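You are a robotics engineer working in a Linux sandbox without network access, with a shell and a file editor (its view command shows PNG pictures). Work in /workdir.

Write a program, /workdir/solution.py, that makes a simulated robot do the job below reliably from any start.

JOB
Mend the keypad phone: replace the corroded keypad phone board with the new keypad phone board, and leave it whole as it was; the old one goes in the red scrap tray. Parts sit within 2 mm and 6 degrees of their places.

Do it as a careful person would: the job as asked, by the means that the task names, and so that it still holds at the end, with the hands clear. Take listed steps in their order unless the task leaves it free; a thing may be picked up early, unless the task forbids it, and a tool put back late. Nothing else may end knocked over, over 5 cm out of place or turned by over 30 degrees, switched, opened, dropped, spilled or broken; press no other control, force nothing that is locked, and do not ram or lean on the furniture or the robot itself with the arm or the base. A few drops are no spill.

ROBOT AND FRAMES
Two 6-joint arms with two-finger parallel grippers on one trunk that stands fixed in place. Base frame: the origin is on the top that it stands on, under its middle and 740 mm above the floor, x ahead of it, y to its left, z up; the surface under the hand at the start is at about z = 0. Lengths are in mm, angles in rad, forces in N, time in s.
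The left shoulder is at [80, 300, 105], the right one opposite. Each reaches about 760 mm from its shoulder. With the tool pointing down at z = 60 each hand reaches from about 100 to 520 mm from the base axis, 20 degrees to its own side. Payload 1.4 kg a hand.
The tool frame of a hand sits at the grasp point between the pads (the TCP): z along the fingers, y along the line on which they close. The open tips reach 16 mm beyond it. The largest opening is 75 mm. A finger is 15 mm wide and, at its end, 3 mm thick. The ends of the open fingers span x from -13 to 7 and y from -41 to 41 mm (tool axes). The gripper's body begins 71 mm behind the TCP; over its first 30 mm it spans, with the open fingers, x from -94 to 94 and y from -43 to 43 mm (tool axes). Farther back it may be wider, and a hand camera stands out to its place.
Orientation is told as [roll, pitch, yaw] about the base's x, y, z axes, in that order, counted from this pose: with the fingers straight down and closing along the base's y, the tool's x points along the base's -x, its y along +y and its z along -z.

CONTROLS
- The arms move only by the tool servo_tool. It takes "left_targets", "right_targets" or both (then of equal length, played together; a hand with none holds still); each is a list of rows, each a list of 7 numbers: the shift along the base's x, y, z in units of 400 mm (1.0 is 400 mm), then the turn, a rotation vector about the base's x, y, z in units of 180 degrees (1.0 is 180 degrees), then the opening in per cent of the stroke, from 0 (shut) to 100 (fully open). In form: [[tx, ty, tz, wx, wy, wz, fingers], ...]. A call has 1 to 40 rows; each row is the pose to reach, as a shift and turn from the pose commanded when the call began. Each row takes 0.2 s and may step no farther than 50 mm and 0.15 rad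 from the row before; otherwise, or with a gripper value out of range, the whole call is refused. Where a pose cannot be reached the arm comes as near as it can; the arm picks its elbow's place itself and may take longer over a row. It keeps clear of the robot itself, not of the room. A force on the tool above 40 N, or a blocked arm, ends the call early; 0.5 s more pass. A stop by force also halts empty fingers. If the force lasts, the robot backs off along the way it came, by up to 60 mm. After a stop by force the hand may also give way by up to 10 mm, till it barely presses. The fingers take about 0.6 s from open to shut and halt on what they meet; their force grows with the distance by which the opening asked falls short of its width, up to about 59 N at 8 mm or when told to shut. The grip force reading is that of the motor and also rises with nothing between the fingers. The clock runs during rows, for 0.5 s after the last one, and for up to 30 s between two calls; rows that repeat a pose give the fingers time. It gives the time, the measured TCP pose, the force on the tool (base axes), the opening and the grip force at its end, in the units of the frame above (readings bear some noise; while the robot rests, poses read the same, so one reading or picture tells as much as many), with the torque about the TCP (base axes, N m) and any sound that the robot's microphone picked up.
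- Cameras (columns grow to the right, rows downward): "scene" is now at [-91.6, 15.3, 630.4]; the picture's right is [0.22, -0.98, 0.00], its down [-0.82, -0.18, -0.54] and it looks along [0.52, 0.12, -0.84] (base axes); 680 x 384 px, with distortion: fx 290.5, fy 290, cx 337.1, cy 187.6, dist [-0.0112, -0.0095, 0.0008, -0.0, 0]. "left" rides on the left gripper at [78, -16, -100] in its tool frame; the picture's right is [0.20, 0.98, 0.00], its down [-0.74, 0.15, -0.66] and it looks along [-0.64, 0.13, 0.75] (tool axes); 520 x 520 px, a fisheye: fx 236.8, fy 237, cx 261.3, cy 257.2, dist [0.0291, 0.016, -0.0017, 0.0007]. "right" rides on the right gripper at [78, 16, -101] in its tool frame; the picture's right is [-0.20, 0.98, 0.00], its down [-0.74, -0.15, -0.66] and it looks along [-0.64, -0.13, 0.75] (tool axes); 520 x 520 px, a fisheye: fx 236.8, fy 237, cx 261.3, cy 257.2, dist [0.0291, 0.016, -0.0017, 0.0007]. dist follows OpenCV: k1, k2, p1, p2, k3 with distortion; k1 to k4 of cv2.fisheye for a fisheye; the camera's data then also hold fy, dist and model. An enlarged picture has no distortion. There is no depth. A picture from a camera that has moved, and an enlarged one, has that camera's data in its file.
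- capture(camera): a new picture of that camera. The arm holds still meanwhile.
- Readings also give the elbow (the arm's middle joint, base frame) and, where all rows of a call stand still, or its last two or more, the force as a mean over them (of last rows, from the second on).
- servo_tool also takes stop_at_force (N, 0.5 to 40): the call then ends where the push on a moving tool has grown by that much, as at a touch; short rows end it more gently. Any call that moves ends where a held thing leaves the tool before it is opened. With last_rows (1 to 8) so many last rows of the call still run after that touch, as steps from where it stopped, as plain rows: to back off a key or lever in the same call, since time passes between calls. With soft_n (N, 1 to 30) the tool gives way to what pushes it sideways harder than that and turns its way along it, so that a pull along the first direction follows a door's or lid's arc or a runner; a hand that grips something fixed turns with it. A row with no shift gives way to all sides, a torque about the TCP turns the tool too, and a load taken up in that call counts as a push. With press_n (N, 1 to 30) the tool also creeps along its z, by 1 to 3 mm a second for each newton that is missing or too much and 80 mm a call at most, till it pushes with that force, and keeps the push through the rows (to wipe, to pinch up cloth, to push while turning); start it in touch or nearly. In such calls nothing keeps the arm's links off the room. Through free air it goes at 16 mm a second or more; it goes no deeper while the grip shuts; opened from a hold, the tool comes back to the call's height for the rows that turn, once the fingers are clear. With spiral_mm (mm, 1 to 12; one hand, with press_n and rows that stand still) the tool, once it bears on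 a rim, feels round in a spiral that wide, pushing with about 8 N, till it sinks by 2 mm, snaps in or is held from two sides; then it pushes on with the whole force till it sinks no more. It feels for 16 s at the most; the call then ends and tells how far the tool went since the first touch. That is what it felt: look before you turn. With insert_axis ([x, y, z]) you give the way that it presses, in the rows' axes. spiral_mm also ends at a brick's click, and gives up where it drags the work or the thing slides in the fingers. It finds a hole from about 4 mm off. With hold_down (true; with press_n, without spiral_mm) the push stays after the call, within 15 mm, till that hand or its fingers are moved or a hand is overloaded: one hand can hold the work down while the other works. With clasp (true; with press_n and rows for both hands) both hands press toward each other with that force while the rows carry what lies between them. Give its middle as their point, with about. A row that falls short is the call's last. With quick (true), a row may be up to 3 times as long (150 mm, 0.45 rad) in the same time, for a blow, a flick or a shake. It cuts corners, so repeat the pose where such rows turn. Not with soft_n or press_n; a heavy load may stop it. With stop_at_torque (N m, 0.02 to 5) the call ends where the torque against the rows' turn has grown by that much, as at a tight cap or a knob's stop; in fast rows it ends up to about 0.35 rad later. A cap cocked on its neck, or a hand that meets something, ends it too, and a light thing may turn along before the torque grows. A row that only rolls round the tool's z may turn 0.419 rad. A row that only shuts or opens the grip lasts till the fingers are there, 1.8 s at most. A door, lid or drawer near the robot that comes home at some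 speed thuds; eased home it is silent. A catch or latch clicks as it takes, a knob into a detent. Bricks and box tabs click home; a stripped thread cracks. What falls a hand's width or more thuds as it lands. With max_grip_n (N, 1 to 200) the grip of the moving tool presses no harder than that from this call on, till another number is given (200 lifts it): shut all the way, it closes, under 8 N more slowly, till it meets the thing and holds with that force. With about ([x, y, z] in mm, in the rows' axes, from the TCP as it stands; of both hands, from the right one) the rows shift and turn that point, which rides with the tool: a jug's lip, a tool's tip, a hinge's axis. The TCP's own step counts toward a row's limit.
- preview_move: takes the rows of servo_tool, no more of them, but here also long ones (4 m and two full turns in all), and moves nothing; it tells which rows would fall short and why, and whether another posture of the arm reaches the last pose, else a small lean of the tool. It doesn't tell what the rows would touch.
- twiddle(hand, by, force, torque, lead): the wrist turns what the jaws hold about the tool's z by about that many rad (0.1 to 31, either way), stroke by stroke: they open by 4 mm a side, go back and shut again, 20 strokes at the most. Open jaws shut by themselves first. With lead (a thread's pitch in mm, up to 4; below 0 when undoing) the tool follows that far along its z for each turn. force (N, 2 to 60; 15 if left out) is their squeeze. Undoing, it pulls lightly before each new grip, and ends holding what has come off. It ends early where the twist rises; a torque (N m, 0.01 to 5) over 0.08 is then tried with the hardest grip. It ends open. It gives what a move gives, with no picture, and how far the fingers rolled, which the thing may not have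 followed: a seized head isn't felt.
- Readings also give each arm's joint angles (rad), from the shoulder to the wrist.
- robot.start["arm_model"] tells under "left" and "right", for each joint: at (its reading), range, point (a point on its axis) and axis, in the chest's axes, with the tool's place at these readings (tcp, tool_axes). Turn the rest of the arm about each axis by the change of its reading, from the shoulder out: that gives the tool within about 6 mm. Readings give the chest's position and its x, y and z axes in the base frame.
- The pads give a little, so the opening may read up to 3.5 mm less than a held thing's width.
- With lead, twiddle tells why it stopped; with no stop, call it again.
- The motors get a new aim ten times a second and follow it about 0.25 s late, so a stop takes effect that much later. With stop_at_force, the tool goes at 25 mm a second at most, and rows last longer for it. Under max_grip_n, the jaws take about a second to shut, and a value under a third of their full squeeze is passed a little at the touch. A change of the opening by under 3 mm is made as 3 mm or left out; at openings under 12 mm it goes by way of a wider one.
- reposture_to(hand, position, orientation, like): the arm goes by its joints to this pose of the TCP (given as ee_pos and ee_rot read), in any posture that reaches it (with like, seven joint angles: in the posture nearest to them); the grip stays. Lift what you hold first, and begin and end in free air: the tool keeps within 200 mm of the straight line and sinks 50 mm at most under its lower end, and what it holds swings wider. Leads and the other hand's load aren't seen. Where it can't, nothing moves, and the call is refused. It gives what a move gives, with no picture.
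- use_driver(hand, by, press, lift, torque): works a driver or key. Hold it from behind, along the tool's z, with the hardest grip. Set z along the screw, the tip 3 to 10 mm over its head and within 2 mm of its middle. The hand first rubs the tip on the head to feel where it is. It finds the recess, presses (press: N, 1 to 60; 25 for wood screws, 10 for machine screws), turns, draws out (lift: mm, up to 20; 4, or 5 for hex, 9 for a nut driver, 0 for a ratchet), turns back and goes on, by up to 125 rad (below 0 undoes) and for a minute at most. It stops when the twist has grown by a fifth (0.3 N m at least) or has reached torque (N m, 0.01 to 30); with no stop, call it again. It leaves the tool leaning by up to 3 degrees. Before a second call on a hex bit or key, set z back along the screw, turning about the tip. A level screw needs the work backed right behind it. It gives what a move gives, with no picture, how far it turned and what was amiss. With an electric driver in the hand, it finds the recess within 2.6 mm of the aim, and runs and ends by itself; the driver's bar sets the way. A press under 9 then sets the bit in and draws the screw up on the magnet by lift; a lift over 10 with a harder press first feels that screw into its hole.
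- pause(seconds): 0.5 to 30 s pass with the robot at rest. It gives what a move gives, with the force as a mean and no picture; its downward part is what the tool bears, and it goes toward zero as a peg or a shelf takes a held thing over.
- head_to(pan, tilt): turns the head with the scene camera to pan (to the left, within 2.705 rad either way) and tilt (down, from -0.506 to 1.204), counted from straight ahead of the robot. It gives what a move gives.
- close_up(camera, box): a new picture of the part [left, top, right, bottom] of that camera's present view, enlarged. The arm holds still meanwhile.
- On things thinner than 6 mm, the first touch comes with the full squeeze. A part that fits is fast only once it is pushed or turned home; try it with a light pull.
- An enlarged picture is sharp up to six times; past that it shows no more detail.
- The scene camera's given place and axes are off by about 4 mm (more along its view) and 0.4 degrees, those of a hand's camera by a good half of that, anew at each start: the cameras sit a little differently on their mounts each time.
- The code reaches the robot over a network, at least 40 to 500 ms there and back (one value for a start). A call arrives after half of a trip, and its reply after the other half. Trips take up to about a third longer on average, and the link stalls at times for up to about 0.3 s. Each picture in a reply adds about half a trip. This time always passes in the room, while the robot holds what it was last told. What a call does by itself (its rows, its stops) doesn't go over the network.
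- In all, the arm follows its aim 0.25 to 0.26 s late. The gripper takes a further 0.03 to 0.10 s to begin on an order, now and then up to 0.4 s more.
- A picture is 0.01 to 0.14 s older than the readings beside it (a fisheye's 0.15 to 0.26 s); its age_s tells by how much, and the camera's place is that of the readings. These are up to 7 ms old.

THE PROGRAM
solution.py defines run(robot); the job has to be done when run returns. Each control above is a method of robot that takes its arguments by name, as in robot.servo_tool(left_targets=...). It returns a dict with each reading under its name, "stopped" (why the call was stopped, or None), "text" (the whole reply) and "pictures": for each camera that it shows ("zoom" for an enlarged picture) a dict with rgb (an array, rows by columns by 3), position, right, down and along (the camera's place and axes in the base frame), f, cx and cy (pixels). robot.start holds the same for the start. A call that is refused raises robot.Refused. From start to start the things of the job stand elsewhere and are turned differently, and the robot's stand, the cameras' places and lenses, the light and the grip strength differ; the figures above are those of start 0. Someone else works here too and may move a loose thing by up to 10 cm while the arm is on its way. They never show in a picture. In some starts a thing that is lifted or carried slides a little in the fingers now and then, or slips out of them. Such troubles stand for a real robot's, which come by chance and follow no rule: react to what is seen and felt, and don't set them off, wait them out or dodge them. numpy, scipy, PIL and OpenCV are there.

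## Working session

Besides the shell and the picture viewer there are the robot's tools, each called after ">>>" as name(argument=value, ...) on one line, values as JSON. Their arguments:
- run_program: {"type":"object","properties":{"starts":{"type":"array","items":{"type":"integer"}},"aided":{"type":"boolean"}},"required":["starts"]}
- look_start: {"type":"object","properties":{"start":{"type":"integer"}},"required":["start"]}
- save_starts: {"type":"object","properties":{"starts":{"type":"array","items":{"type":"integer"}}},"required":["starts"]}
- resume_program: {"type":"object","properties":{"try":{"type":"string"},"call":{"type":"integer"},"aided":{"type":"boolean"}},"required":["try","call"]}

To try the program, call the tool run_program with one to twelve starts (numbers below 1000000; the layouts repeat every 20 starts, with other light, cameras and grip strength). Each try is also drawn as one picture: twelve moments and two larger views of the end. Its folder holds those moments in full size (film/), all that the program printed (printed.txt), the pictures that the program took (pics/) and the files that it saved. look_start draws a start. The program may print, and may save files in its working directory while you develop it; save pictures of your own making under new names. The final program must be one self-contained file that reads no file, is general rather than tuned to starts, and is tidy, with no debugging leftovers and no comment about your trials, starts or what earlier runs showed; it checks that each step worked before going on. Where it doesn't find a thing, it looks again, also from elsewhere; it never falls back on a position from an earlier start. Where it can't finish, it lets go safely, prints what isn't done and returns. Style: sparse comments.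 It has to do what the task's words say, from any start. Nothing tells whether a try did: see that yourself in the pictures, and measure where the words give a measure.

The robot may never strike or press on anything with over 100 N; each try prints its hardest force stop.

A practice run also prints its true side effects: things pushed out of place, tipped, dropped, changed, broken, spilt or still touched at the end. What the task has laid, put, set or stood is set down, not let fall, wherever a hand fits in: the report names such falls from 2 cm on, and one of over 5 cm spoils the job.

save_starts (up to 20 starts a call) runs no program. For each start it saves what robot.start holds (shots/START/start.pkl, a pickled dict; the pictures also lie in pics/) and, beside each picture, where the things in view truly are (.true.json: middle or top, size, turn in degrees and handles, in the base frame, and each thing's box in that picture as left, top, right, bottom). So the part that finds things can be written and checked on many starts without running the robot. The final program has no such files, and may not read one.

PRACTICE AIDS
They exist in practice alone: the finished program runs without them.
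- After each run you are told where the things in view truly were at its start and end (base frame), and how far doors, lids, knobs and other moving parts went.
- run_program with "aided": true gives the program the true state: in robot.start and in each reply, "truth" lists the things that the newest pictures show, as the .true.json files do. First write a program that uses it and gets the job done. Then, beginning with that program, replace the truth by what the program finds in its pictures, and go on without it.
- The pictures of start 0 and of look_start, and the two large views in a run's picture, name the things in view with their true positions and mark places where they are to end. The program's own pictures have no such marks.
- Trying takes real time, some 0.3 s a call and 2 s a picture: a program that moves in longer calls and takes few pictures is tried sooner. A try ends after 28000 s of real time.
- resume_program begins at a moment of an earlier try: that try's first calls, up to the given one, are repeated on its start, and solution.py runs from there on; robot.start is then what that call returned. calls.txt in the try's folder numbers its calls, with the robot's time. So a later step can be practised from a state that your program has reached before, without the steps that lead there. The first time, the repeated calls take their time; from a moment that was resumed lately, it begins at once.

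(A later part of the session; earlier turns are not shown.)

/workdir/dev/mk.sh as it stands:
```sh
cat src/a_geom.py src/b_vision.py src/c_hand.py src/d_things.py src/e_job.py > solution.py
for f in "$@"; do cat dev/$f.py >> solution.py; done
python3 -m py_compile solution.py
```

```bash
cd /workdir; cat dev/hook.py; cat dev/x7.py; cut -c1-200 runs/040_start335/trace.txt | head -150
```

```text
np.set_printoptions(precision=2, suppress=True, linewidth=200)
import pickle, traceback
LOG=[]; OUT=open('trace.txt','w'); STATE=dict(n=0,t=0,truth={})
def T_(*a): print(f"[{STATE['n']} {STATE['t']:.0f}s]",*a,file=OUT,flush=True)
def deg(T): return np.r_[apply(T,(0,0,SEAT))-(0,0,SEAT),np.degrees(rotvec(T))]
class Spy:
    def __init__(s,r): s.r=r; s.start=r.start; s.Refused=r.Refused
    def __getattr__(s,name):
        f=getattr(s.r,name)
        def g(**k):
            r=f(**k); STATE['n']+=1; STATE['t']=r.get('time_s',STATE['t'])
            if r.get('stopped'): T_('STOPPED',r['stopped']); print('STOP',STATE['n'],r['stopped'][:90])
            if 'left_ee_pos' in r: STATE['last']=r
            for sd in ('left','right'):
                if sd+'_wrist_force' in r: STATE[sd]=np.array(r[sd+'_wrist_force'])
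            if r.get('heard'): T_('HEARD',r['heard'])
            for key in r:
                if 'out of reach' in key: T_('REACH',r[key]); print('REACH',STATE['n'],r[key][:90])
            for p in r.get('pictures',{}).values(): STATE['pic']=p
            for x in r.get('truth',[]):
                if 'centre' in x:
                    v=(*x['centre'],x['yaw'],x['tilt'])
                    if x['name'] in STATE['truth'] and name!='servo_tool' and np.abs(np.subtract(v,STATE['truth'][x['name']])).max()>2.5: T_('   truth',x['name'],v)
                    if x['name'] not in STATE['truth'] or np.abs(np.subtract(v,STATE['truth'][x['name']])).max()>2.5: STATE['truth'][x['name']]=v
            return r
        return g
def wrapm(cls,name,after=None,enter=False):
    f=getattr(cls,name)
    def g(s,*a,**k):
        names=[getattr(x,'name',getattr(x,'side',x if np.isscalar(x) else '')) for x in a]
        if enter: T_('>',name,*names)
        try: r=f(s,*a,**k)
        except Trouble as e:
            T_('!',name,*names,e); raise
        if after: after(s,r,*a,**k)
        return r
    setattr(cls,name,g)
_search=search_shape; FITS=[]
def search_shape(shot,shape,T,doubt,*a,**k):
    f=_search(shot,shape,T,doubt,*a,**k); FITS.append(f'{f.share:.2f}/{f.count}')
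    LOG.append(dict(n=STATE['n'],pic=STATE['pic'],T0=T,T=f.T,share=f.share,size=len(shape.points),others=k.get('others',()),blocked=np.packbits(shot.blocked))); return f
def m_after(s,r,*things,**k):
    hand=k.get('hand') or s.hand
    t=things[0]; rel=inv(hand.seen[t])@hand.read
    x=f" rel {deg(inv(hand.seen[t])@hand.seen[things[1]])}" if len(things)>1 else ''
    h=f" inhand {deg(pose((s.grip.x,0,0))@s.hand.tool(s.grip.z)@s.in_hand)}" if s.held in things else ''
    T_('  m',hand.side[0],[t.name[:5] for t in things],*FITS,'tip',apply(rel,(0,0,16)),np.degrees(rotvec(rel[:3,:3]@DOWN)).round(1),x,h,'f',STATE.get(hand.side),'op',hand.opening); FITS.clear()
wrapm(Repair,'measure',m_after)
wrapm(Repair,'glance',lambda s,r,hand,t,a:T_('  glance',hand.side,t.name,r,hand.seen[t][:3,3] if r else '',round(math.degrees(yaw_of(hand.seen[t]))) if r else '',STATE.get('sc')))
wrapm(Repair,'survey',lambda s,r,*t:T_('survey',[(x.name,s.mapped[x][:2,3],round(math.degrees(yaw_of(s.mapped[x])))) for x in t if x in s.mapped],r))
wrapm(TopView,'matches',lambda s,r,*a:STATE.update(sc=STATE.get('sc',[])[-8:]+[round(r[0][0],2)]))
wrapm(Hand,'calibrate',lambda s,r:(T_('calib',s.side,r,*FITS,s.mount[:3,3]),FITS.clear()))
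wrapm(Repair,'brace',lambda s,r:T_('  bear',apply(inv(s.right.seen[s.clamp])@s.right.read,(0,0,16)),s.right.seen[s.clamp][:3,:3].T@STATE['right']))
wrapm(Repair,'board_shows',lambda s,r:(T_('shows',r),print('F' if r else 'S',end=' ')))
wrapm(Repair,'free_spot',lambda s,r:T_('spot',r[:3,3],math.degrees(yaw_of(r))))
wrapm(Repair,'press',lambda s,r,t,f,*a:T_('pressed',f,s.left.snaps,STATE['left']))
wrapm(Repair,'raise_by',lambda s,r,*a,**k:T_('  raise',a,(s.hand.aim-s.hand.read)[:3,3],STATE[s.hand.side]))
for _n in ('open_phone','lay_aside','scrap_old_board','fit_new_board','close_phone','find','fetch','carry_to_clamp','unbrace','grasp','line_up','set_down','release','brace','seat_back','work_onto_pins','press_cover','withdraw','recover','search','pull','drag','pass_to_right','take'): wrapm(Repair,_n,enter=True)
_go=Hand.go
def go(s,goal,*a,**k):
    _go(s,goal,*a,**k)
    if s.side=='left' and traceback.extract_stack()[-2].name=='pull': T_('  pull',round(s.aim[2,3]-s.read[2,3],1),round(s.read[2,3],1),STATE['left'].round(1)); STATE['pull']=STATE.get('pull',[])[-1:]+[round(-float(STATE['left'][2]),1)]
Hand.go=go
wrapm(Repair,'pull',lambda s,r,*a:print(round(STATE['pull'][0]),end=''))
_run=run
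def run(robot):
    try: _run(Spy(robot))
    except Exception: traceback.print_exc(file=OUT); print('CRASH',traceback.format_exc()[-400:])
    finally: OUT.close(); pickle.dump(LOG,open('log.pkl','wb'))

_travel=Hand.travel
def travel(s,goal,level):
    n=STATE['n']; _travel(s,goal,level); g=gap(s.aim,s.read); T_('  travel',s.side[0],s.read[:3,3].round(),'miss',g[:3].round(1),np.degrees(g[3:]).round(1),'calls',STATE['n']-n)
Hand.travel=travel
wrapm(Repair,'find_clamp',lambda s,r:T_('  lean',round(math.degrees(s.left.lean)),'floor',round(s.left.floor,1)))
wrapm(Hand,'lean_to_reach',lambda s,r,*a:T_('  lean',s.side,round(math.degrees(s.lean))))

_attempt=Repair.attempt
def attempt(s,*a,**k):
    try: return _attempt(s,*a,**k)
    except Trouble: raise
    except Exception: traceback.print_exc(file=OUT); print('CRASH',traceback.format_exc()[-400:]); raise
Repair.attempt=attempt

# fault injection: each part is let go once or twice at a random place along its way
class X(Repair):
    def drop(self,tag,ys):
        if tag in self.done or not self.held or self.hand is not self.left: return
        self.done.add(tag); L=self.left; R=self.rng
        x,y,a=R.uniform(-25,25),R.uniform(*ys),R.uniform(-.25,.25)
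        if R.random()<.4: y=np.sign(y)*R.uniform(56,74); a*=.3
        T_('DROP',tag,round(x),round(y),round(a,2)); print('DROP',tag,round(x),round(y),end='; ')
        self.move_to(L.leaning(L.seen[self.clamp]@flat(x,y,CARRY_HEIGHT-SEAT,a)@inv(self.in_hand)))
        L.jaws(self.grip.width+16,rest=4); L.go(lifted(L.aim,14)); L.jaws(0,rest=6)
        self.check_grip()
    def find(self,thing):
        if self.held is self.old and thing is self.tray: self.drop('old',(-110,15))
        return Repair.find(self,thing)
    def carry_to_clamp(self):
        if self.held is self.new: self.drop('new',(-15,100))
        if self.held is self.back and self.new in self.left.seen and self.is_home(self.new,3): self.drop('back2',(-90,90))
        return Repair.carry_to_clamp(self)
    def free_spot(self):
        self.drop('back1',(-90,90))
        return Repair.free_spot(self)
def _run(robot):
    r=X(robot); r.done=set(); r.rng=np.random.default_rng(int(abs(robot.start['left_ee_pos'][2]*1000+robot.start['right_ee_pos'][1]*10))); r.run()
[1 0s] calib left True 0.99/158 [  76.32  -16.89 -102.21]
[2 0s] calib right True 0.99/158 [ 73.58  13.39 -99.22]
[4 0s] survey [('phone clamp', array([368.,  78.]), 55), ('new board', array([340., 220.]), 0), ('scrap tray', array([ 328., -220.]), 0)] True
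[4 0s] > open_phone
[4 0s] > find phone clamp
[5 6s]   travel l [369.  78.  83.] miss [-0.8  0.1  0.7] [ 0.3 -0.  -0.1] calls 1
[6 6s]   glance left phone clamp True [362.  68.   6.] 50 [0.53, 0.58, 0.67, 0.87, 0.97, 0.76, 0.53, 0.38, 0.29]
[7 6s]   m l ['phone'] 0.91/622 tip [10.87 -1.08 65.51] [ 1.6 -1.1  4.3]   f [0.5 0.7 0. ] op 75.0
[7 6s]   lean left 0
[7 6s]   lean 0 floor 2.0
[8 6s]   m l ['phone', 'back '] 0.87/590 0.99/212 tip [10.78 -0.95 65.32] [ 1.4 -1.2  4.3]  rel [-0.15 -0.06  0.43  0.12  0.1   0.  ]  f [0.5 0.7 0. ] op 75.0
[8 6s] > brace
[8 6s] > unbrace
[9 14s]   travel l [340. 399. 112.] miss [ 0.   1.  -1.6] [-0.3  0.4 -0. ] calls 1
[10 18s]   travel r [381.  11. 100.] miss [-0.5  2.2  1.2] [ 0.4  0.3 -0. ] calls 1
[11 18s]   glance right phone clamp True [361.71  81.72  12.  ] 55 [0.55, 0.59, 0.64, 0.68, 0.75, 0.78, 0.8, 0.74, 0.49]
[12 18s]   m r ['phone'] 0.85/593 0.85/591 tip [-39.73 -53.8   83.52] [ 43.7 -10.7 -39.3]   f [-1.3 -1.3 -0.2] op 75.0
[15 32s]   m r ['phone'] 0.85/520 tip [-22.49 -43.12  44.22] [ 42.8 -14.6 -36.3]   f [ 0.7  0.4 -0.9] op 0.0
[21 52s]   m r ['phone'] 0.91/537 tip [-23.01 -33.76  24.48] [ 43.3 -14.5 -34.8]   f [ 0.1 -0.1  1.9] op 0.0
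[23 60s]   bear [-25.14 -33.59  15.47] [-0.14  0.56 11.47]
[24 64s]   travel l [361.  69.  86.] miss [ 0.7 -1.5 -0.3] [ 0.3  0.1 -0. ] calls 1
[25 64s]   m l ['phone', 'back '] 0.85/570 0.97/207 tip [-0.48  0.16 68.66] [ 0.7 -1.4  0. ]  rel [-0.12 -0.08  0.11 -0.73 -0.18 -0.07]  f [0.3 0.3 0.7] op 75.0
[25 64s] > grasp back of the phone  phone clamp
[27 68s]   m l ['back ', 'phone'] 0.96/205 0.86/527 tip [-1.35 -0.38 47.18] [-0.6  0.2 -0.2]  rel [-0.01 -0.09  0.02 -0.31  0.4   0.05]  f [-0.1 -0.1  0. ] op 56.0
[31 81s]   m l ['back ', 'phone'] 0.97/208 0.89/503 tip [-0.97  0.2  36.75] [ 0.2 -0.1  0.1]  rel [-0.01 -0.06 -0.08 -0.29  0.23  0.04]  f [-0.4 -0.2  0.3] op 56.0
[34 90s]   m l ['back ', 'phone'] 0.99/208 0.90/503 tip [-0.39 -0.49 24.04] [ 0.4  0.1 -0.1]  rel [ 0.   -0.07 -0.1  -0.2   0.06 -0.01]  f [-0.3  0.4 -0.3] op 56.0
[35 93s] > pull
[36 94s]   pull 10.1 42.7 [ 1.6 -2.4 -3.3]
[37 95s]   pull 11.9 42.9 [ 2.2 -1.9 -5.3]
[38 96s]   pull 14.0 42.9 [ 2.4 -1.2 -5.6]
[39 97s]   pull 15.8 43.1 [ 3.  -2.  -6.6]
[40 98s]   pull 17.7 43.2 [ 1.2 -1.6 -9.6]
[41 100s]   pull 19.5 43.4 [  1.8  -1.7 -10.6]
[42 101s]   pull 21.4 43.6 [  3.6  -1.2 -10.2]
[43 102s]   pull 23.4 43.6 [  1.9  -2.2 -10.1]
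[44 103s]   pull 25.0 44.1 [  5.3  -4.2 -10.7]
[45 104s]   pull 27.3 43.8 [  2.1  -1.9 -13.9]
[46 105s]   pull 29.1 44.1 [  4.2  -3.2 -13. ]
[47 106s]   pull 31.0 44.3 [  2.9  -3.3 -14.9]
[48 107s]   pull 33.1 44.3 [  4.1  -3.8 -15. ]
[49 108s]   pull 34.9 44.5 [  5.   -5.6 -15.6]
[50 110s] HEARD pop, pop
[50 110s]   pull 8.5 73.0 [ 0.2 -1.4 -1.5]
[51 111s]   travel l [326.  98.  67.] miss [0.3 1.4 1.6] [-0.  -0.4 -0.1] calls 1
[52 111s]   m l ['phone', 'back '] 0.98/159 0.78/350 0.78/350 tip [-0.65 44.98 48.23] [ 0.2  0.1 -0.3]  rel [-0.08 45.03 16.37 -0.37 -2.59 -0.4 ]  inhand [ 0.58  0.01 -7.86 -0.6  -2.67 -0.06] f [ 0.3 
[53 111s] shows True
[53 111s] > unbrace
[56 124s]   travel r [ 301. -400.  149.] miss [-1.4  0.1  0.7] [ 0.  -0.2  0. ] calls 1
[56 124s] > lay_aside back of the phone
[56 124s] > fetch back of the phone
[57 124s]   m l ['back '] 0.96/156 tip [-0.1  -0.08 31.85] [0.6 2.6 0.1]   inhand [ 0.54 -0.03 -7.84 -0.61 -2.64 -0.09] f [0.6 0.2 0.5] op 45.8
[57 124s] DROP back1 22 -70 -0.07
[58 127s]   travel l [431.  44.  80.] miss [-1.2  0.8 -0.7] [-0.1  0.4 -0.4] calls 1
[61 133s] ! lay_aside back of the phone the back of the phone slipped out of the fingers
[61 133s] > recover
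[63 135s] > unbrace
[63 135s] > lay_aside back of the phone
[63 135s] > fetch back of the phone
[63 135s] > find back of the phone
[64 137s]   travel l [431.  43.  84.] miss [-0.5 -0.6  2.7] [ 0.1 -0.7  0.2] calls 1
[65 137s]   glance left back of the phone True [432.95  33.43 -21.9 ] 50 [0.86, 0.91, 0.89, 0.83, 0.78, 0.72, 0.66, 0.61, 0.56]
[66 137s]   m l ['back '] 0.99/201 0.86/175 tip [ 2.93  3.99 91.04] [ 1.1 -0.6 -3. ]   f [ 2.  -0.2  0.1] op 30.0
[66 137s] > take back of the phone
[66 137s]   lean left 0
[66 137s] > grasp back of the phone 
[70 150s]   m l ['back '] 0.95/204 tip [-1.72 -0.27 46.5 ] [-0.7  0.1 -0.3]   f [-0.7  0.5 -0.3] op 56.0
[75 169s] ! grasp back of the phone  the fingers find no room beside the back of the phone
[75 169s] ! take back of the phone the fingers find no room beside the back of the phone
[75 169s] ! fetch back of the phone the fingers find no room beside the back of the phone
[75 169s] ! lay_aside back of the phone the fingers find no room beside the back of the phone
[75 169s] > recover
[77 174s] > unbrace
[77 174s] > lay_aside back of the phone
[77 174s] > fetch back of the phone
[77 174s] > find back of the phone
[78 175s]   travel l [436.  37.  89.] miss [-1.5 -0.7 -3.1] [0.6 0.3 0. ] calls 1
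[79 175s]   glance left back of the phone True [432.61  34.36 -22.92] 50 [0.61, 0.72, 0.84, 0.91, 0.9, 0.86, 0.81, 0.75, 0.7]
[80 175s]   m l ['back '] 1.00/213 0.86/184 tip [ 2.07 -3.01 96.22] [-0.6 -1.1  0.1]   f [-1.7  2.1 -0.4] op 56.0
[80 175s] > take back of the phone
[80 175s] > drag back of the phone 
[84 194s] > find back of the phone
[85 197s]   travel l [433.  34.  83.] miss [ 0.1 -0.5  4. ] [-0.3 -0.4 -0.3] calls 1
[86 197s]   glance left back of the phone True [437.9   33.61 -22.81] 50 [0.68, 0.75, 0.84, 0.89, 0.87, 0.81, 0.76, 0.7, 0.64]
[87 197s]   m l ['back '] 1.00/163 0.83/151 tip [-5.05  0.96 89.63] [-0.  -1.6 -0. ]   f [ 2.7 -0.6  1.6] op 12.2
[87 197s]   lean left 0
[87 197s] > grasp back of the phone 
[89 203s]   m l ['back '] 1.00/213 tip [ 0.6  -1.67 46.98] [-0.2 -0.2  0.1]   f [-0.1 -0.1 -0.7] op 55.8
[95 222s]   m l ['back '] 1.00/213 tip [ 0.92 -1.79 36.37] [-0.3  0.2  0.2]   f [ 0.9 -0.9 -0.8] op 55.8
[101 241s]   m l ['back '] 1.00/204 tip [ 0.09 -3.14 29.64] [-0.6 -0.1 -0. ]   f [0.  0.  3.4] op 55.8
[107 260s]   m l ['back '] 1.00/204 tip [-0.22 -3.09 29.87] [-0.9  0.2  0.1]   f [ 1.2 -0.1  3.4] op 55.6
[113 279s]   m l ['back '] 1.00/203 tip [-0.34 -3.05 29.69] [-0.6  0.  -0.1]   f [0.2 0.2 3.6] op 55.8
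[116 286s]   raise (16,) [-0.17  0.29 -1.7 ] [-6.2  4.1 -1.5]
[117 286s]   m l ['back '] 1.00/159 tip [-0.48 -0.1  29.66] [-0.1  0.4  0.1]   inhand [ 0.54  0.11 -4.36  0.05 -0.42 -0.11] f [-6.2  4.1 -1.5] op 46.0
[119 286s] spot [271.77 -58.25 -16.17] -34.40511484642991
[120 292s]   travel l [272. -55.  61.] miss [-0.2 -1.5 -0.6] [-0.2 -0.1 -0.3] calls 1
[121 292s]   m l ['back '] 0.99/158 tip [-0.42 -0.08 29.63] [0.1 0.4 0.1]   inhand [ 0.47  0.07 -4.33 -0.08 -0.4  -0.08] f [-0.1  1.2  0. ] op 46.0
[121 292s] > set_down 
[123 298s]   raise (-4,) [-0.3  -0.56 -0.6 ] [ 1.1 -0.8  0.2]
[124 299s]   raise (-4,) [ 0.   -0.46 -1.  ] [ 0.8 -0.2  0. ]
[125 300s]   raise (-4,) [-0.1  -0.06 -1.3 ] [ 0.7 -0.7  0. ]
[126 302s]   raise (-4,) [-0.3   0.24 -1.9 ] [ 0.9 -0.1  0. ]
[127 303s]   raise (-4,) [ 0.   -0.16 -2.  ] [ 0.  -0.5 -1.1]
[128 304s]   raise (-4,) [-0.1   0.04 -3.  ] [-0.5  1.1  0.6]
[129 306s]   raise (-4,) [-0.2   0.14 -6.2 ] [ 1.7 -1.2  3.8]
[129 306s] > release 9
[132 310s]   m l ['back '] 1.00/214 tip [-1.47  0.57 48.81] [0.9 0.  0. ]   f [ 0.7  1.2 -0.9] op 56.0
[132 310s] > scrap_old_board
[132 310s] > find corroded board
[133 315s]   travel l [360.  66.  84.] miss [0.7 1.7 1.7] [-0.  -0.3  0.7] calls 1
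[134 315s]   glance left corroded board True [368.95  64.02  -2.59] 50 [0.5, 0.5, 0.52, 0.5, 0.46, 0.44, 0.41, 0.4, 0.37]
[135 315s] ! measure corroded board the corroded board is not where it was
[136 323s]   travel l [369.  63.  86.] miss [-0.1  1.2 -1. ] [ 0.3  0.  -0.3] calls 1
[137 323s]   glance left corroded board True [364.95  68.02  -2.71] 55 [0.53, 0.5, 0.52, 0.53, 0.5, 0.47, 0.44, 0.41, 0.39]
[138 323s] ! measure corroded board the corroded board is not where it was
[139 331s]   travel l [357.  91.  84.] miss [0.2 0.4 1.7] [-0.3 -0.6  0.6] calls 1
[140 331s]   glance left corroded board False   [0.46, 0.44, 0.42, 0.41, 0.42, 0.43, 0.42, 0.4, 0.38]
[140 331s] > search corroded board
[142 331s] survey [] False
[143 339s]   travel l [341. 398.  86.] miss [-1.4  1.9 -0.7] [-0.3  0.4 -0. ] calls 1
[145 339s] survey [] False
[146 342s]   travel l [320. 418.  86.] miss [-0.5  1.8 -0. ] [-0.2 -0.1  0. ] calls 1
[147 342s]   glance left corroded board False   [0.01, 0.02, 0.01, 0.03, 0.23, 0.38, 0.62, 0.66, 0.65]
[148 348s]   travel l [320. 242.  85.] miss [ 0.2 -1.6  0.6] [0.  0.  0.1] calls 1
[149 348s]   glance left corroded board False   [0.64, 0.68, 0.75, 0.83, 0.87, 0.88, 0.86, 0.84, 0.79]
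[150 354s]   travel l [320.  60.  87.] miss [-0.5  0.2 -1.2] [0.3 0.1 0.1] calls 1
[151 354s]   glance left corroded board True [379.98  39.79 -21.7 ] 60 [0.58, 0.54, 0.5, 0.59, 0.77, 0.82, 0.82, 0.81, 0.78]
[152 360s]   travel l [405.  42.  86.] miss [-0.4 -0.5 -0.9] [0.1 0.3 0.5] calls 1
[153 360s]   glance left corroded board True [363.92  79.18 -40.96] 50 [0.64, 0.62, 0.59, 0.55, 0.52, 0.52, 0.53, 0.51, 0.47]
[154 365s]   travel l [352.  65.  85.] miss [-0.7 -0.7  0.3] [-0.3 -0.3  0.2] calls 1
[155 365s]   glance left corroded board True [373.86  74.59 -58.85] 50 [0.71, 0.68, 0.66, 0.63, 0.61, 0.58, 0.54, 0.51, 0.49]
[156 365s] ! measure corroded board the corroded board is not where it was
[156 365s] > search corroded board
[158 365s] survey [] False
[159 377s]   travel l [340. 400.  85.] miss [ 0.  -0.1  0.2] [-0.1  0.1  0.1] calls 1
[161 377s] survey [] False
[162 380s]   travel l [320. 420.  84.] miss [-0.4  0.   1.5] [ 0.1 -0.4 -0. ] calls 1
[163 380s]   glance left corroded board False   [0.01, 0.01, 0.01, 0.02, 0.22, 0.37, 0.62, 0.66, 0.66]
[164 386s]   travel l [320. 242.  87.] miss [ 0.4 -2.1 -1.5] [0.2 0.2 0.2] calls 1
[165 386s]   glance left corroded board False   [0.64, 0.68, 0.75, 0.83, 0.89, 0.9, 0.86, 0.84, 0.8]
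[166 392s]   travel l [320.  60.  87.] miss [-0.3 -0.4 -1.7] [0.5 0.2 0.2] calls 1
[167 392s]   glance left corroded board True [375.98  41.79 -21.76] 65 [0.6, 0.54, 0.52, 0.58, 0.77, 0.82, 0.83, 0.82, 0.79]
[168 398s]   travel l [376.  42.  86.] miss [-0.2  0.3 -0.9] [0.1 0.1 0.4] calls 1
[169 398s]   glance left corroded board True [363.92  81.18 -41.03] 50 [0.62, 0.6, 0.57, 0.53, 0.49, 0.49, 0.51, 0.5, 0.46]
[170 402s]   travel l [363.  81.  84.] miss [0.7 0.1 2. ] [-0.1 -0.3 -0. ] calls 1
[171 402s]   glance left corroded board True [373.86  70.59 -58.72] 45 [0.69, 0.67, 0.65, 0.62, 0.59, 0.57, 0.54, 0.51, 0.49]
[172 402s] ! measure corroded board the corroded board is not where it was
[173 410s]   travel l [370.  95.  84.] miss [0.7 0.1 1.3] [-0.3 -0.3  0.5] calls 1
[174 410s]   glance left corroded board True [363.8   72.   -76.74] 50 [0.57, 0.55, 0.53, 0.51, 0.49, 0.47, 0.48, 0.49, 0.48]
[175 410s] ! measure corroded board the corroded board is not where it was
[176 418s]   travel l [390.  72.  87.] miss [-1.2 -1.2 -1.3] [ 0.2  0.4 -0.5] calls 1
```

```bash
cd /workdir; sh dev/mk.sh; wc solution.py
```

```text
 1236  6446 55253 solution.py
```

```bash
cd /workdir; cat dev/see.py; ls runs/040_start335/pics | head -40; ls runs/040_start335/film; cat runs/040_start335/calls.txt | sed -n 45,62p | cut -c1-220
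```

```text
exec(open('dev/lib.py').read())
import os
SH={len(s.points):s for s in (make_clamp().shape,make_back().shape,make_board('').shape,make_tray().shape,finger_outline(75))}
def shot_of(e):
    s=Shot(e['pic']); s.blocked=np.unpackbits(e['blocked'])[:s.blocked.size].reshape(s.blocked.shape); 
    return s.reduced('red') if e['size']==len(make_tray().shape.points) else s
if __name__=='__main__':
  ims=[]; sc=float(sys.argv[2])
  for arg in sys.argv[3:]:
    run,ns=arg.split(':'); a,b=run.split('_'); log=pickle.load(open(f'runs/{a}_start{b}/log.pkl','rb'))
    for n in map(int,ns.split(',')):
      es=[e for e in log if e['n']==n]
      if not es: print('none',n); continue
      im=cv2.resize(es[0]['pic']['rgb'],None,fx=sc,fy=sc,interpolation=cv2.INTER_CUBIC)
      for size in {e['size'] for e in es}:
        e=max((e for e in es if e['size']==size),key=lambda e:e['share']); sh=SH[size]; s=shot_of(e); T=e['T']
        if os.environ.get('G'): im=overlay(e['pic'],e['T0'],sh,e['others'],sc,(255,0,255),im)
        vis=sh.visible(inv(T)[:3,3],e['others'])&s.sees(s.project(apply(T,sh.points)))
        if vis.sum()<3: continue
        q=apply(T,sh.points[vis]); uv,nm,off,st=s.edges_near(q,sh.along[vis]@T[:3,:3].T,0.6)
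        good=((abs(off)<np.maximum(1,0.25*s.f/q[:,2:]))&(st>0.08)).any(1)
        for (u,v),g in zip((uv+.5)*sc-.5,good): cv2.circle(im,(int(round(u)),int(round(v))),0 if sc<1.2 and g else 1,(0,255,0) if g else (255,0,0),-1)
      cv2.putText(im,f"{n} "+' '.join(f"{e['share']:.2f}" for e in es),(4,14),0,.5,(255,255,0),1); ims.append(im)
  tile(ims,int(sys.argv[1]))
000_left.json
000_left.png
000_right.json
000_right.png
000_scene.json
000_scene.png
001_zoom.json
001_zoom.png
002_zoom.json
002_zoom.png
003_scene.json
003_scene.png
004_zoom.json
004_zoom.png
007_left.json
007_left.png
008_zoom.json
008_zoom.png
009_zoom.json
009_zoom.png
013_right.json
013_right.png
014_zoom.json
014_zoom.png
019_zoom.json
019_zoom.png
028_zoom.json
028_zoom.png
033_zoom.json
033_zoom.png
036_zoom.json
036_zoom.png
041_zoom.json
041_zoom.png
045_zoom.json
045_zoom.png
067_zoom.json
067_zoom.png
068_zoom.json
068_zoom.png
00_0s.png
01_19s.png
02_52s.png
03_77s.png
04_104s.png
05_133s.png
06_171s.png
07_218s.png
08_275s.png
09_323s.png
10_372s.png
11_438s.png
45 104.0 s servo_tool
46 105.1 s servo_tool
47 106.2 s servo_tool
48 107.3 s servo_tool
49 108.5 s servo_tool
50 109.7 s servo_tool
51 111.4 s servo_tool
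52 111.7 s close_up
53 113.5 s close_up
54 117.2 s servo_tool
55 118.9 s servo_tool
56 124.4 s servo_tool
57 124.6 s close_up
58 127.2 s servo_tool
59 128.9 s servo_tool
60 130.2 s servo_tool
61 132.6 s servo_tool
62 134.1 s servo_tool
```

```bash
cd /workdir; python3 dev/see.py 2 1.2 040_335:34,52,57,66
```

```text
(no output)
```

View /workdir/pics/m.png

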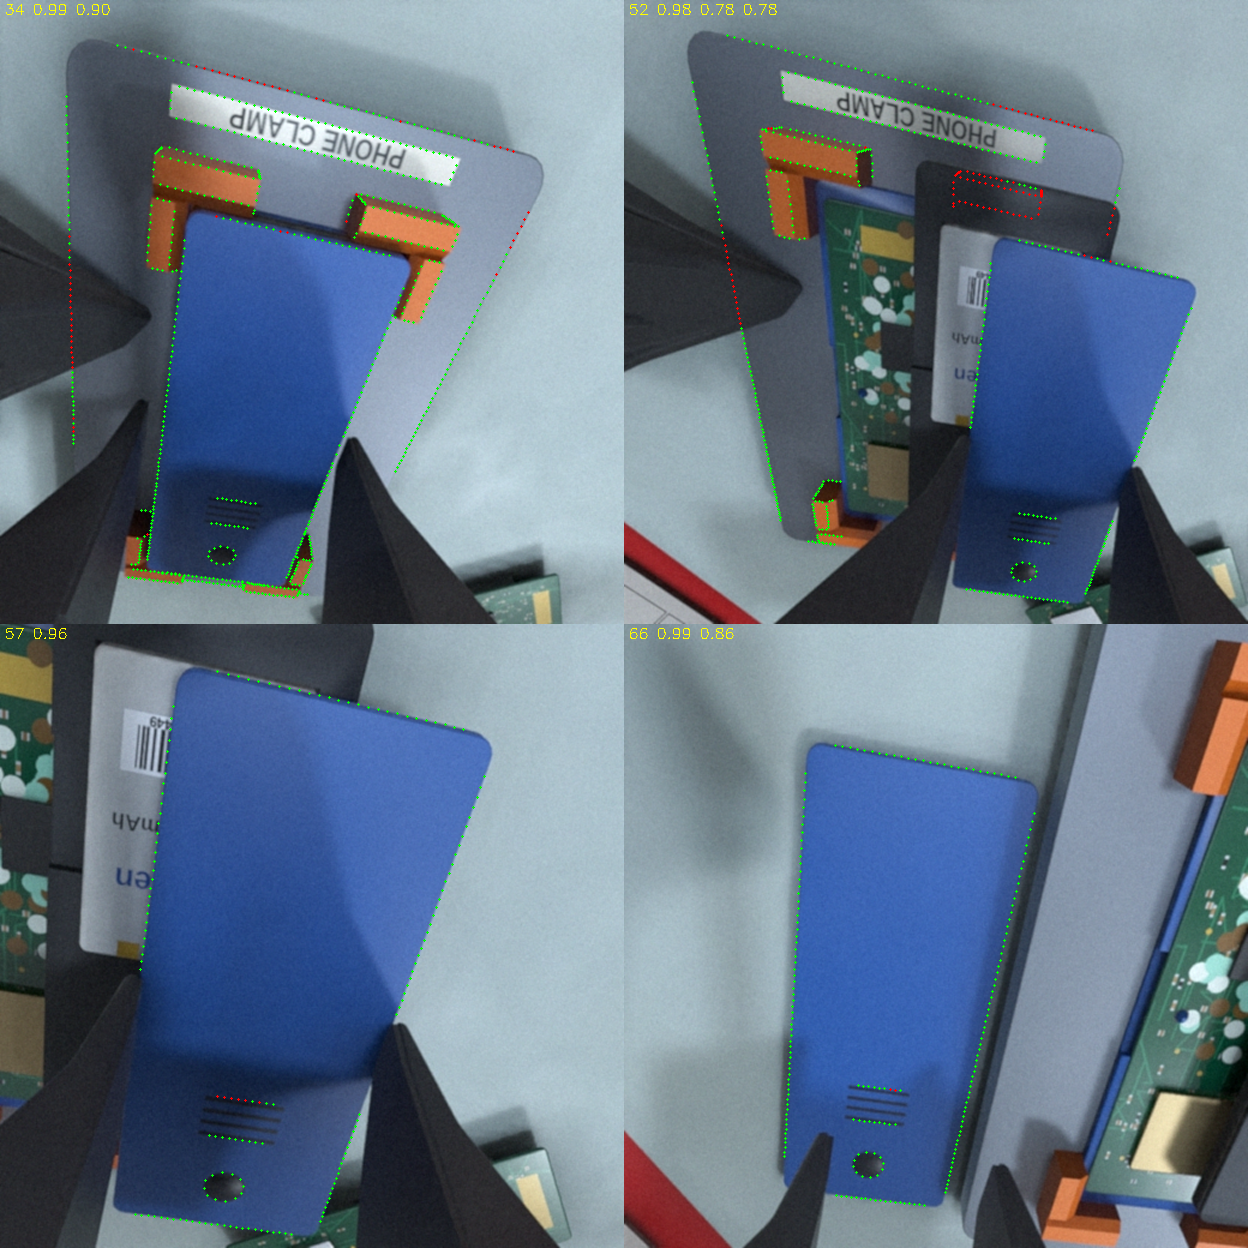

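>>> run_program(starts=[400,401,402,403])

```text
start 400: the program ran to its end; ended at 1155 s after 529 calls; force stops 0; side effects: none; picture: runs/041_start400/film.png
truly, at the start (base frame, mm): phone clamp middle [302.0, 92.0, 18.0], turned -109.0 degrees; new keypad phone board middle [332.0, 281.0, 15.0], turned -89.0 degrees; blue front shell middle [302.0, 92.0, 22.0], turned -109.0 degrees; black middle frame middle [302.0, 92.0, 26.0], turned -109.0 degrees; blue battery cover middle [302.0, 92.0, 31.0], turned -109.0 degrees; red scrap tray inside top [338.0, -159.0, 8.0], turned -89.0 degrees; red scrap tray middle [338.0, -159.0, 14.0], turned -89.0 degrees; water damage lesson board middle [354.0, 111.0, 7.0], turned -89.0 degrees; leaflet middle [640.0, 186.0, 133.0], turned -89.0 degrees
truly, at the end (base frame, mm): phone clamp middle [304.0, 99.0, 18.0], turned -106.0 degrees; new keypad phone board middle [332.0, 281.0, 15.0], turned -89.0 degrees; blue front shell middle [304.0, 99.0, 22.0], turned -107.0 degrees; black middle frame middle [303.0, 125.0, 35.0], turned -107.0 degrees; blue battery cover middle [303.0, 125.0, 41.0], turned -110.0 degrees; corroded keypad phone board middle [305.0, 99.0, 24.0], turned -107.0 degrees; red scrap tray inside top [339.0, -159.0, 8.0], turned -89.0 degrees; red scrap tray middle [339.0, -159.0, 14.0], turned -89.0 degrees; water damage lesson board middle [355.0, 112.0, 7.0], turned -89.0 degrees; leaflet middle [640.0, 186.0, 133.0], turned -89.0 degrees
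the shell came out of the clamp with the frame; trying again
the shell came out of the clamp with the frame; trying again
the shell came out of the clamp with the frame; trying again
the shell came out of the clamp with the frame; trying again
the shell came out of the clamp with the frame; trying again
the shell came out of the clamp with the frame; trying again
the left arm was cut short (stopped in row 1 (left hand): the held thing left the tool; the commanded pose is now the measured one); trying again
Stopped, as the phone clamp cannot be made out. Not done: open the phone, lay its back aside, scrap the corroded board, fit the new board, close the phone.

start 401: the program ran to its end; ended at 320 s after 169 calls; force stops 0; side effects: none; picture: runs/041_start401/film.png
truly, at the start (base frame, mm): phone clamp middle [315.0, 36.0, 18.0], turned -67.0 degrees; new keypad phone board middle [345.0, 270.0, 15.0], turned -90.0 degrees; blue front shell middle [315.0, 36.0, 22.0], turned -67.0 degrees; black middle frame middle [315.0, 36.0, 26.0], turned -67.0 degrees; blue battery cover middle [315.0, 36.0, 31.0], turned -67.0 degrees; red scrap tray inside top [345.0, -170.0, 8.0], turned -90.0 degrees; red scrap tray middle [345.0, -170.0, 14.0], turned -90.0 degrees; water damage lesson board middle [365.0, 100.0, 7.0], turned -90.0 degrees; leaflet middle [636.0, 91.0, 133.0], turned -90.0 degrees
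truly, at the end (base frame, mm): phone clamp middle [315.0, 36.0, 18.0], turned -67.0 degrees; new keypad phone board middle [315.0, 36.0, 24.0], turned -68.0 degrees; blue front shell middle [315.0, 36.0, 22.0], turned -67.0 degrees; black middle frame middle [315.0, 36.0, 26.0], turned -68.0 degrees; blue battery cover middle [315.0, 36.0, 31.0], turned -68.0 degrees; corroded keypad phone board middle [345.0, -173.0, 10.0], turned -90.0 degrees; red scrap tray inside top [345.0, -170.0, 8.0], turned -90.0 degrees; red scrap tray middle [345.0, -170.0, 14.0], turned -90.0 degrees; water damage lesson board middle [365.0, 100.0, 7.0], turned -90.0 degrees; leaflet middle [636.0, 91.0, 133.0], turned -90.0 degrees
The phone is mended.

start 402: the program ran to its end; ended at 638 s after 307 calls; force stops 0; side effects: none; picture: runs/041_start402/film.png
truly, at the start (base frame, mm): phone clamp middle [387.0, 91.0, 18.0], turned -115.0 degrees; new keypad phone board middle [328.0, 335.0, 15.0], turned -89.0 degrees; blue front shell middle [387.0, 91.0, 22.0], turned -115.0 degrees; black middle frame middle [387.0, 91.0, 26.0], turned -115.0 degrees; blue battery cover middle [387.0, 91.0, 31.0], turned -115.0 degrees; red scrap tray inside top [337.0, -105.0, 8.0], turned -89.0 degrees; water damage lesson board middle [351.0, 166.0, 7.0], turned -89.0 degrees; red scrap tray middle [337.0, -105.0, 14.0], turned -89.0 degrees; leaflet middle [635.0, 150.0, 133.0], turned -90.0 degrees
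truly, at the end (base frame, mm): phone clamp middle [388.0, 91.0, 18.0], turned -115.0 degrees; new keypad phone board middle [388.0, 91.0, 24.0], turned -115.0 degrees; blue front shell middle [388.0, 91.0, 22.0], turned -115.0 degrees; black middle frame middle [388.0, 91.0, 26.0], turned -115.0 degrees; blue battery cover middle [388.0, 91.0, 31.0], turned -115.0 degrees; corroded keypad phone board middle [337.0, -105.0, 10.0], turned -88.0 degrees; red scrap tray inside top [337.0, -105.0, 8.0], turned -89.0 degrees; water damage lesson board middle [352.0, 166.0, 7.0], turned -89.0 degrees; red scrap tray middle [337.0, -105.0, 14.0], turned -89.0 degrees; leaflet middle [635.0, 150.0, 133.0], turned -90.0 degrees
the shell came out of the clamp with the frame; trying again
the shell came out of the clamp with the frame; trying again
The phone is mended.

start 403: the program ran to its end; ended at 502 s after 226 calls; force stops 0; side effects: none; picture: runs/041_start403/film.png
truly, at the start (base frame, mm): phone clamp middle [409.0, 55.0, 18.0], turned -70.0 degrees; new keypad phone board middle [318.0, 261.0, 15.0], turned -88.0 degrees; blue front shell middle [409.0, 55.0, 22.0], turned -70.0 degrees; black middle frame middle [409.0, 55.0, 26.0], turned -70.0 degrees; blue battery cover middle [409.0, 55.0, 31.0], turned -70.0 degrees; red scrap tray inside top [336.0, -179.0, 8.0], turned -88.0 degrees; red scrap tray middle [336.0, -179.0, 14.0], turned -88.0 degrees; water damage lesson board middle [345.0, 92.0, 7.0], turned -88.0 degrees; leaflet middle [635.0, 100.0, 133.0], turned -90.0 degrees
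truly, at the end (base frame, mm): phone clamp middle [408.0, 55.0, 18.0], turned -70.0 degrees; new keypad phone board middle [408.0, 55.0, 24.0], turned -70.0 degrees; blue front shell middle [408.0, 55.0, 22.0], turned -70.0 degrees; black middle frame middle [408.0, 55.0, 26.0], turned -70.0 degrees; blue battery cover middle [408.0, 55.0, 31.0], turned -70.0 degrees; corroded keypad phone board middle [337.0, -179.0, 10.0], turned -87.0 degrees; red scrap tray inside top [336.0, -179.0, 8.0], turned -88.0 degrees; red scrap tray middle [336.0, -179.0, 14.0], turned -88.0 degrees; water damage lesson board middle [345.0, 92.0, 7.0], turned -88.0 degrees; leaflet middle [635.0, 100.0, 133.0], turned -90.0 degrees
The phone is mended.
```

View /workdir/runs/041_start400/film.png

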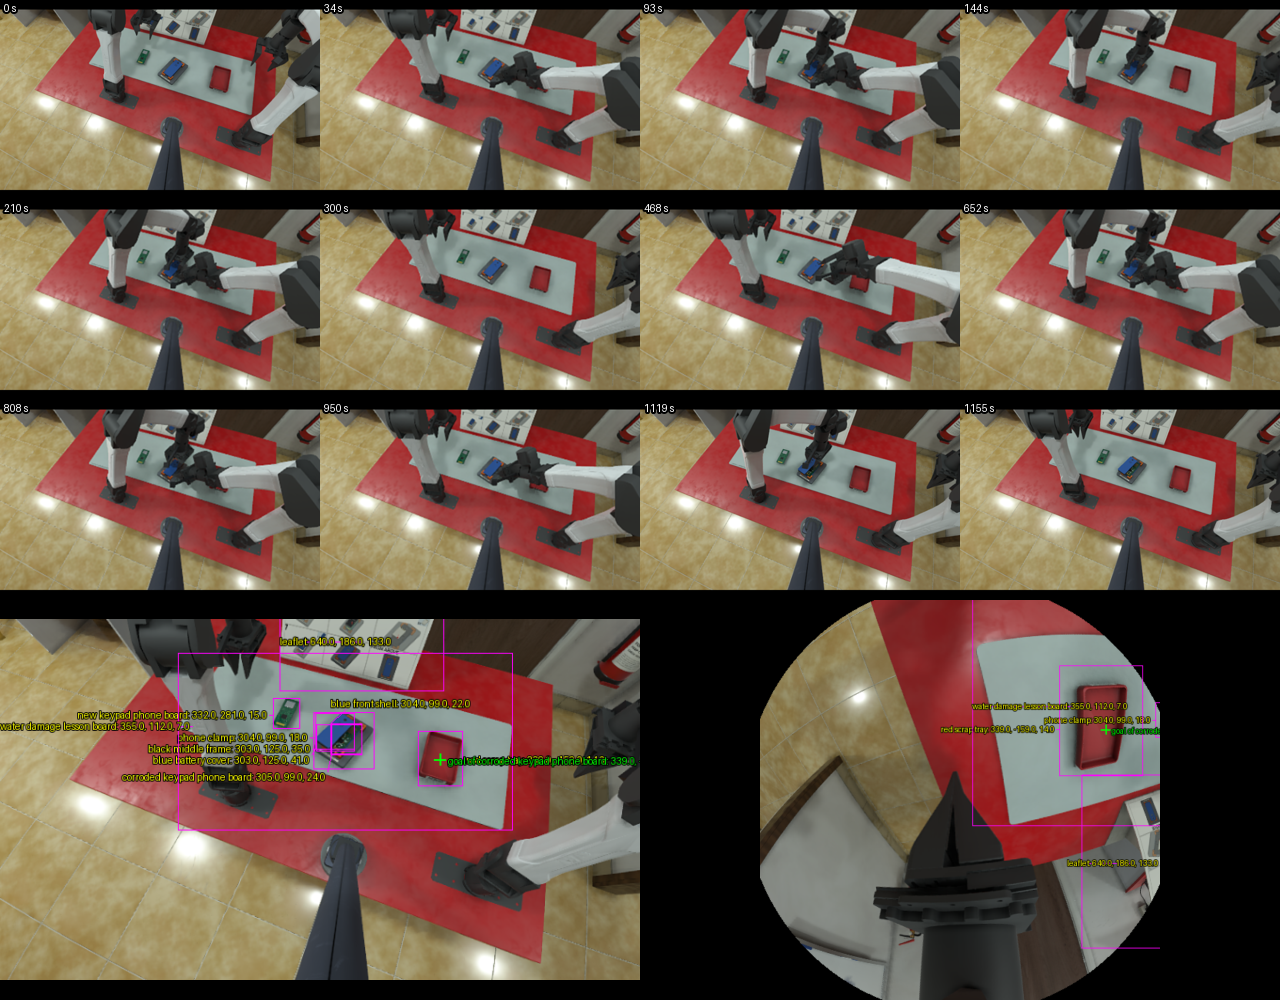

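```bash
cd /workdir; ls runs/ | awk -F_ '{print $1}' | uniq -c | tr '\n' ' '; echo; ls dev; cat runs/041_start400/calls.txt | wc -l; grep -n -i -v "servo_tool$\|close_up$\|capture$" runs/041_start400/calls.txt | head -20
```

```text
      1 002       1 003       1 004       1 005       1 006       1 007       5 008       1 009       1 010       2 011       4 012       2 013       4 014       8 015       4 016       4 017       4 018       1 019       2 020       1 021       1 022       1 023       2 024       4 025       4 026       3 027       4 028       6 029       8 030       8 031       4 032       4 033       3 034       8 035       1 036       1 037       1 038       6 039       8 040       4 041 
ba.py
ba1.pkl
base.py
common.py
dbg.py
e1.py
e10.py
e11.py
e12.py
e2.py
e3.py
e4.py
e5.py
e6.py
e7.py
e8.py
e9.py
fing.pkl
fing2.pkl
fitpar.py
geo.py
good8.pkl
hand0.py
hook.py
kin.py
lib.py
mk.sh
models0.py
mont.py
r1.py
res.py
see.py
show.py
t1.py
t10.py
t11.py
t2.py
t20.py
t3.py
t4.py
t5.py
t6.py
t7.py
t8.py
t9.py
w1.py
w10.py
w11.py
w2.py
w3.py
w4.py
w5.py
w6.py
w7.py
w8.py
w9.py
x1.py
x2.py
x3.py
x4.py
x5.py
x6.py
x7.py
529
```

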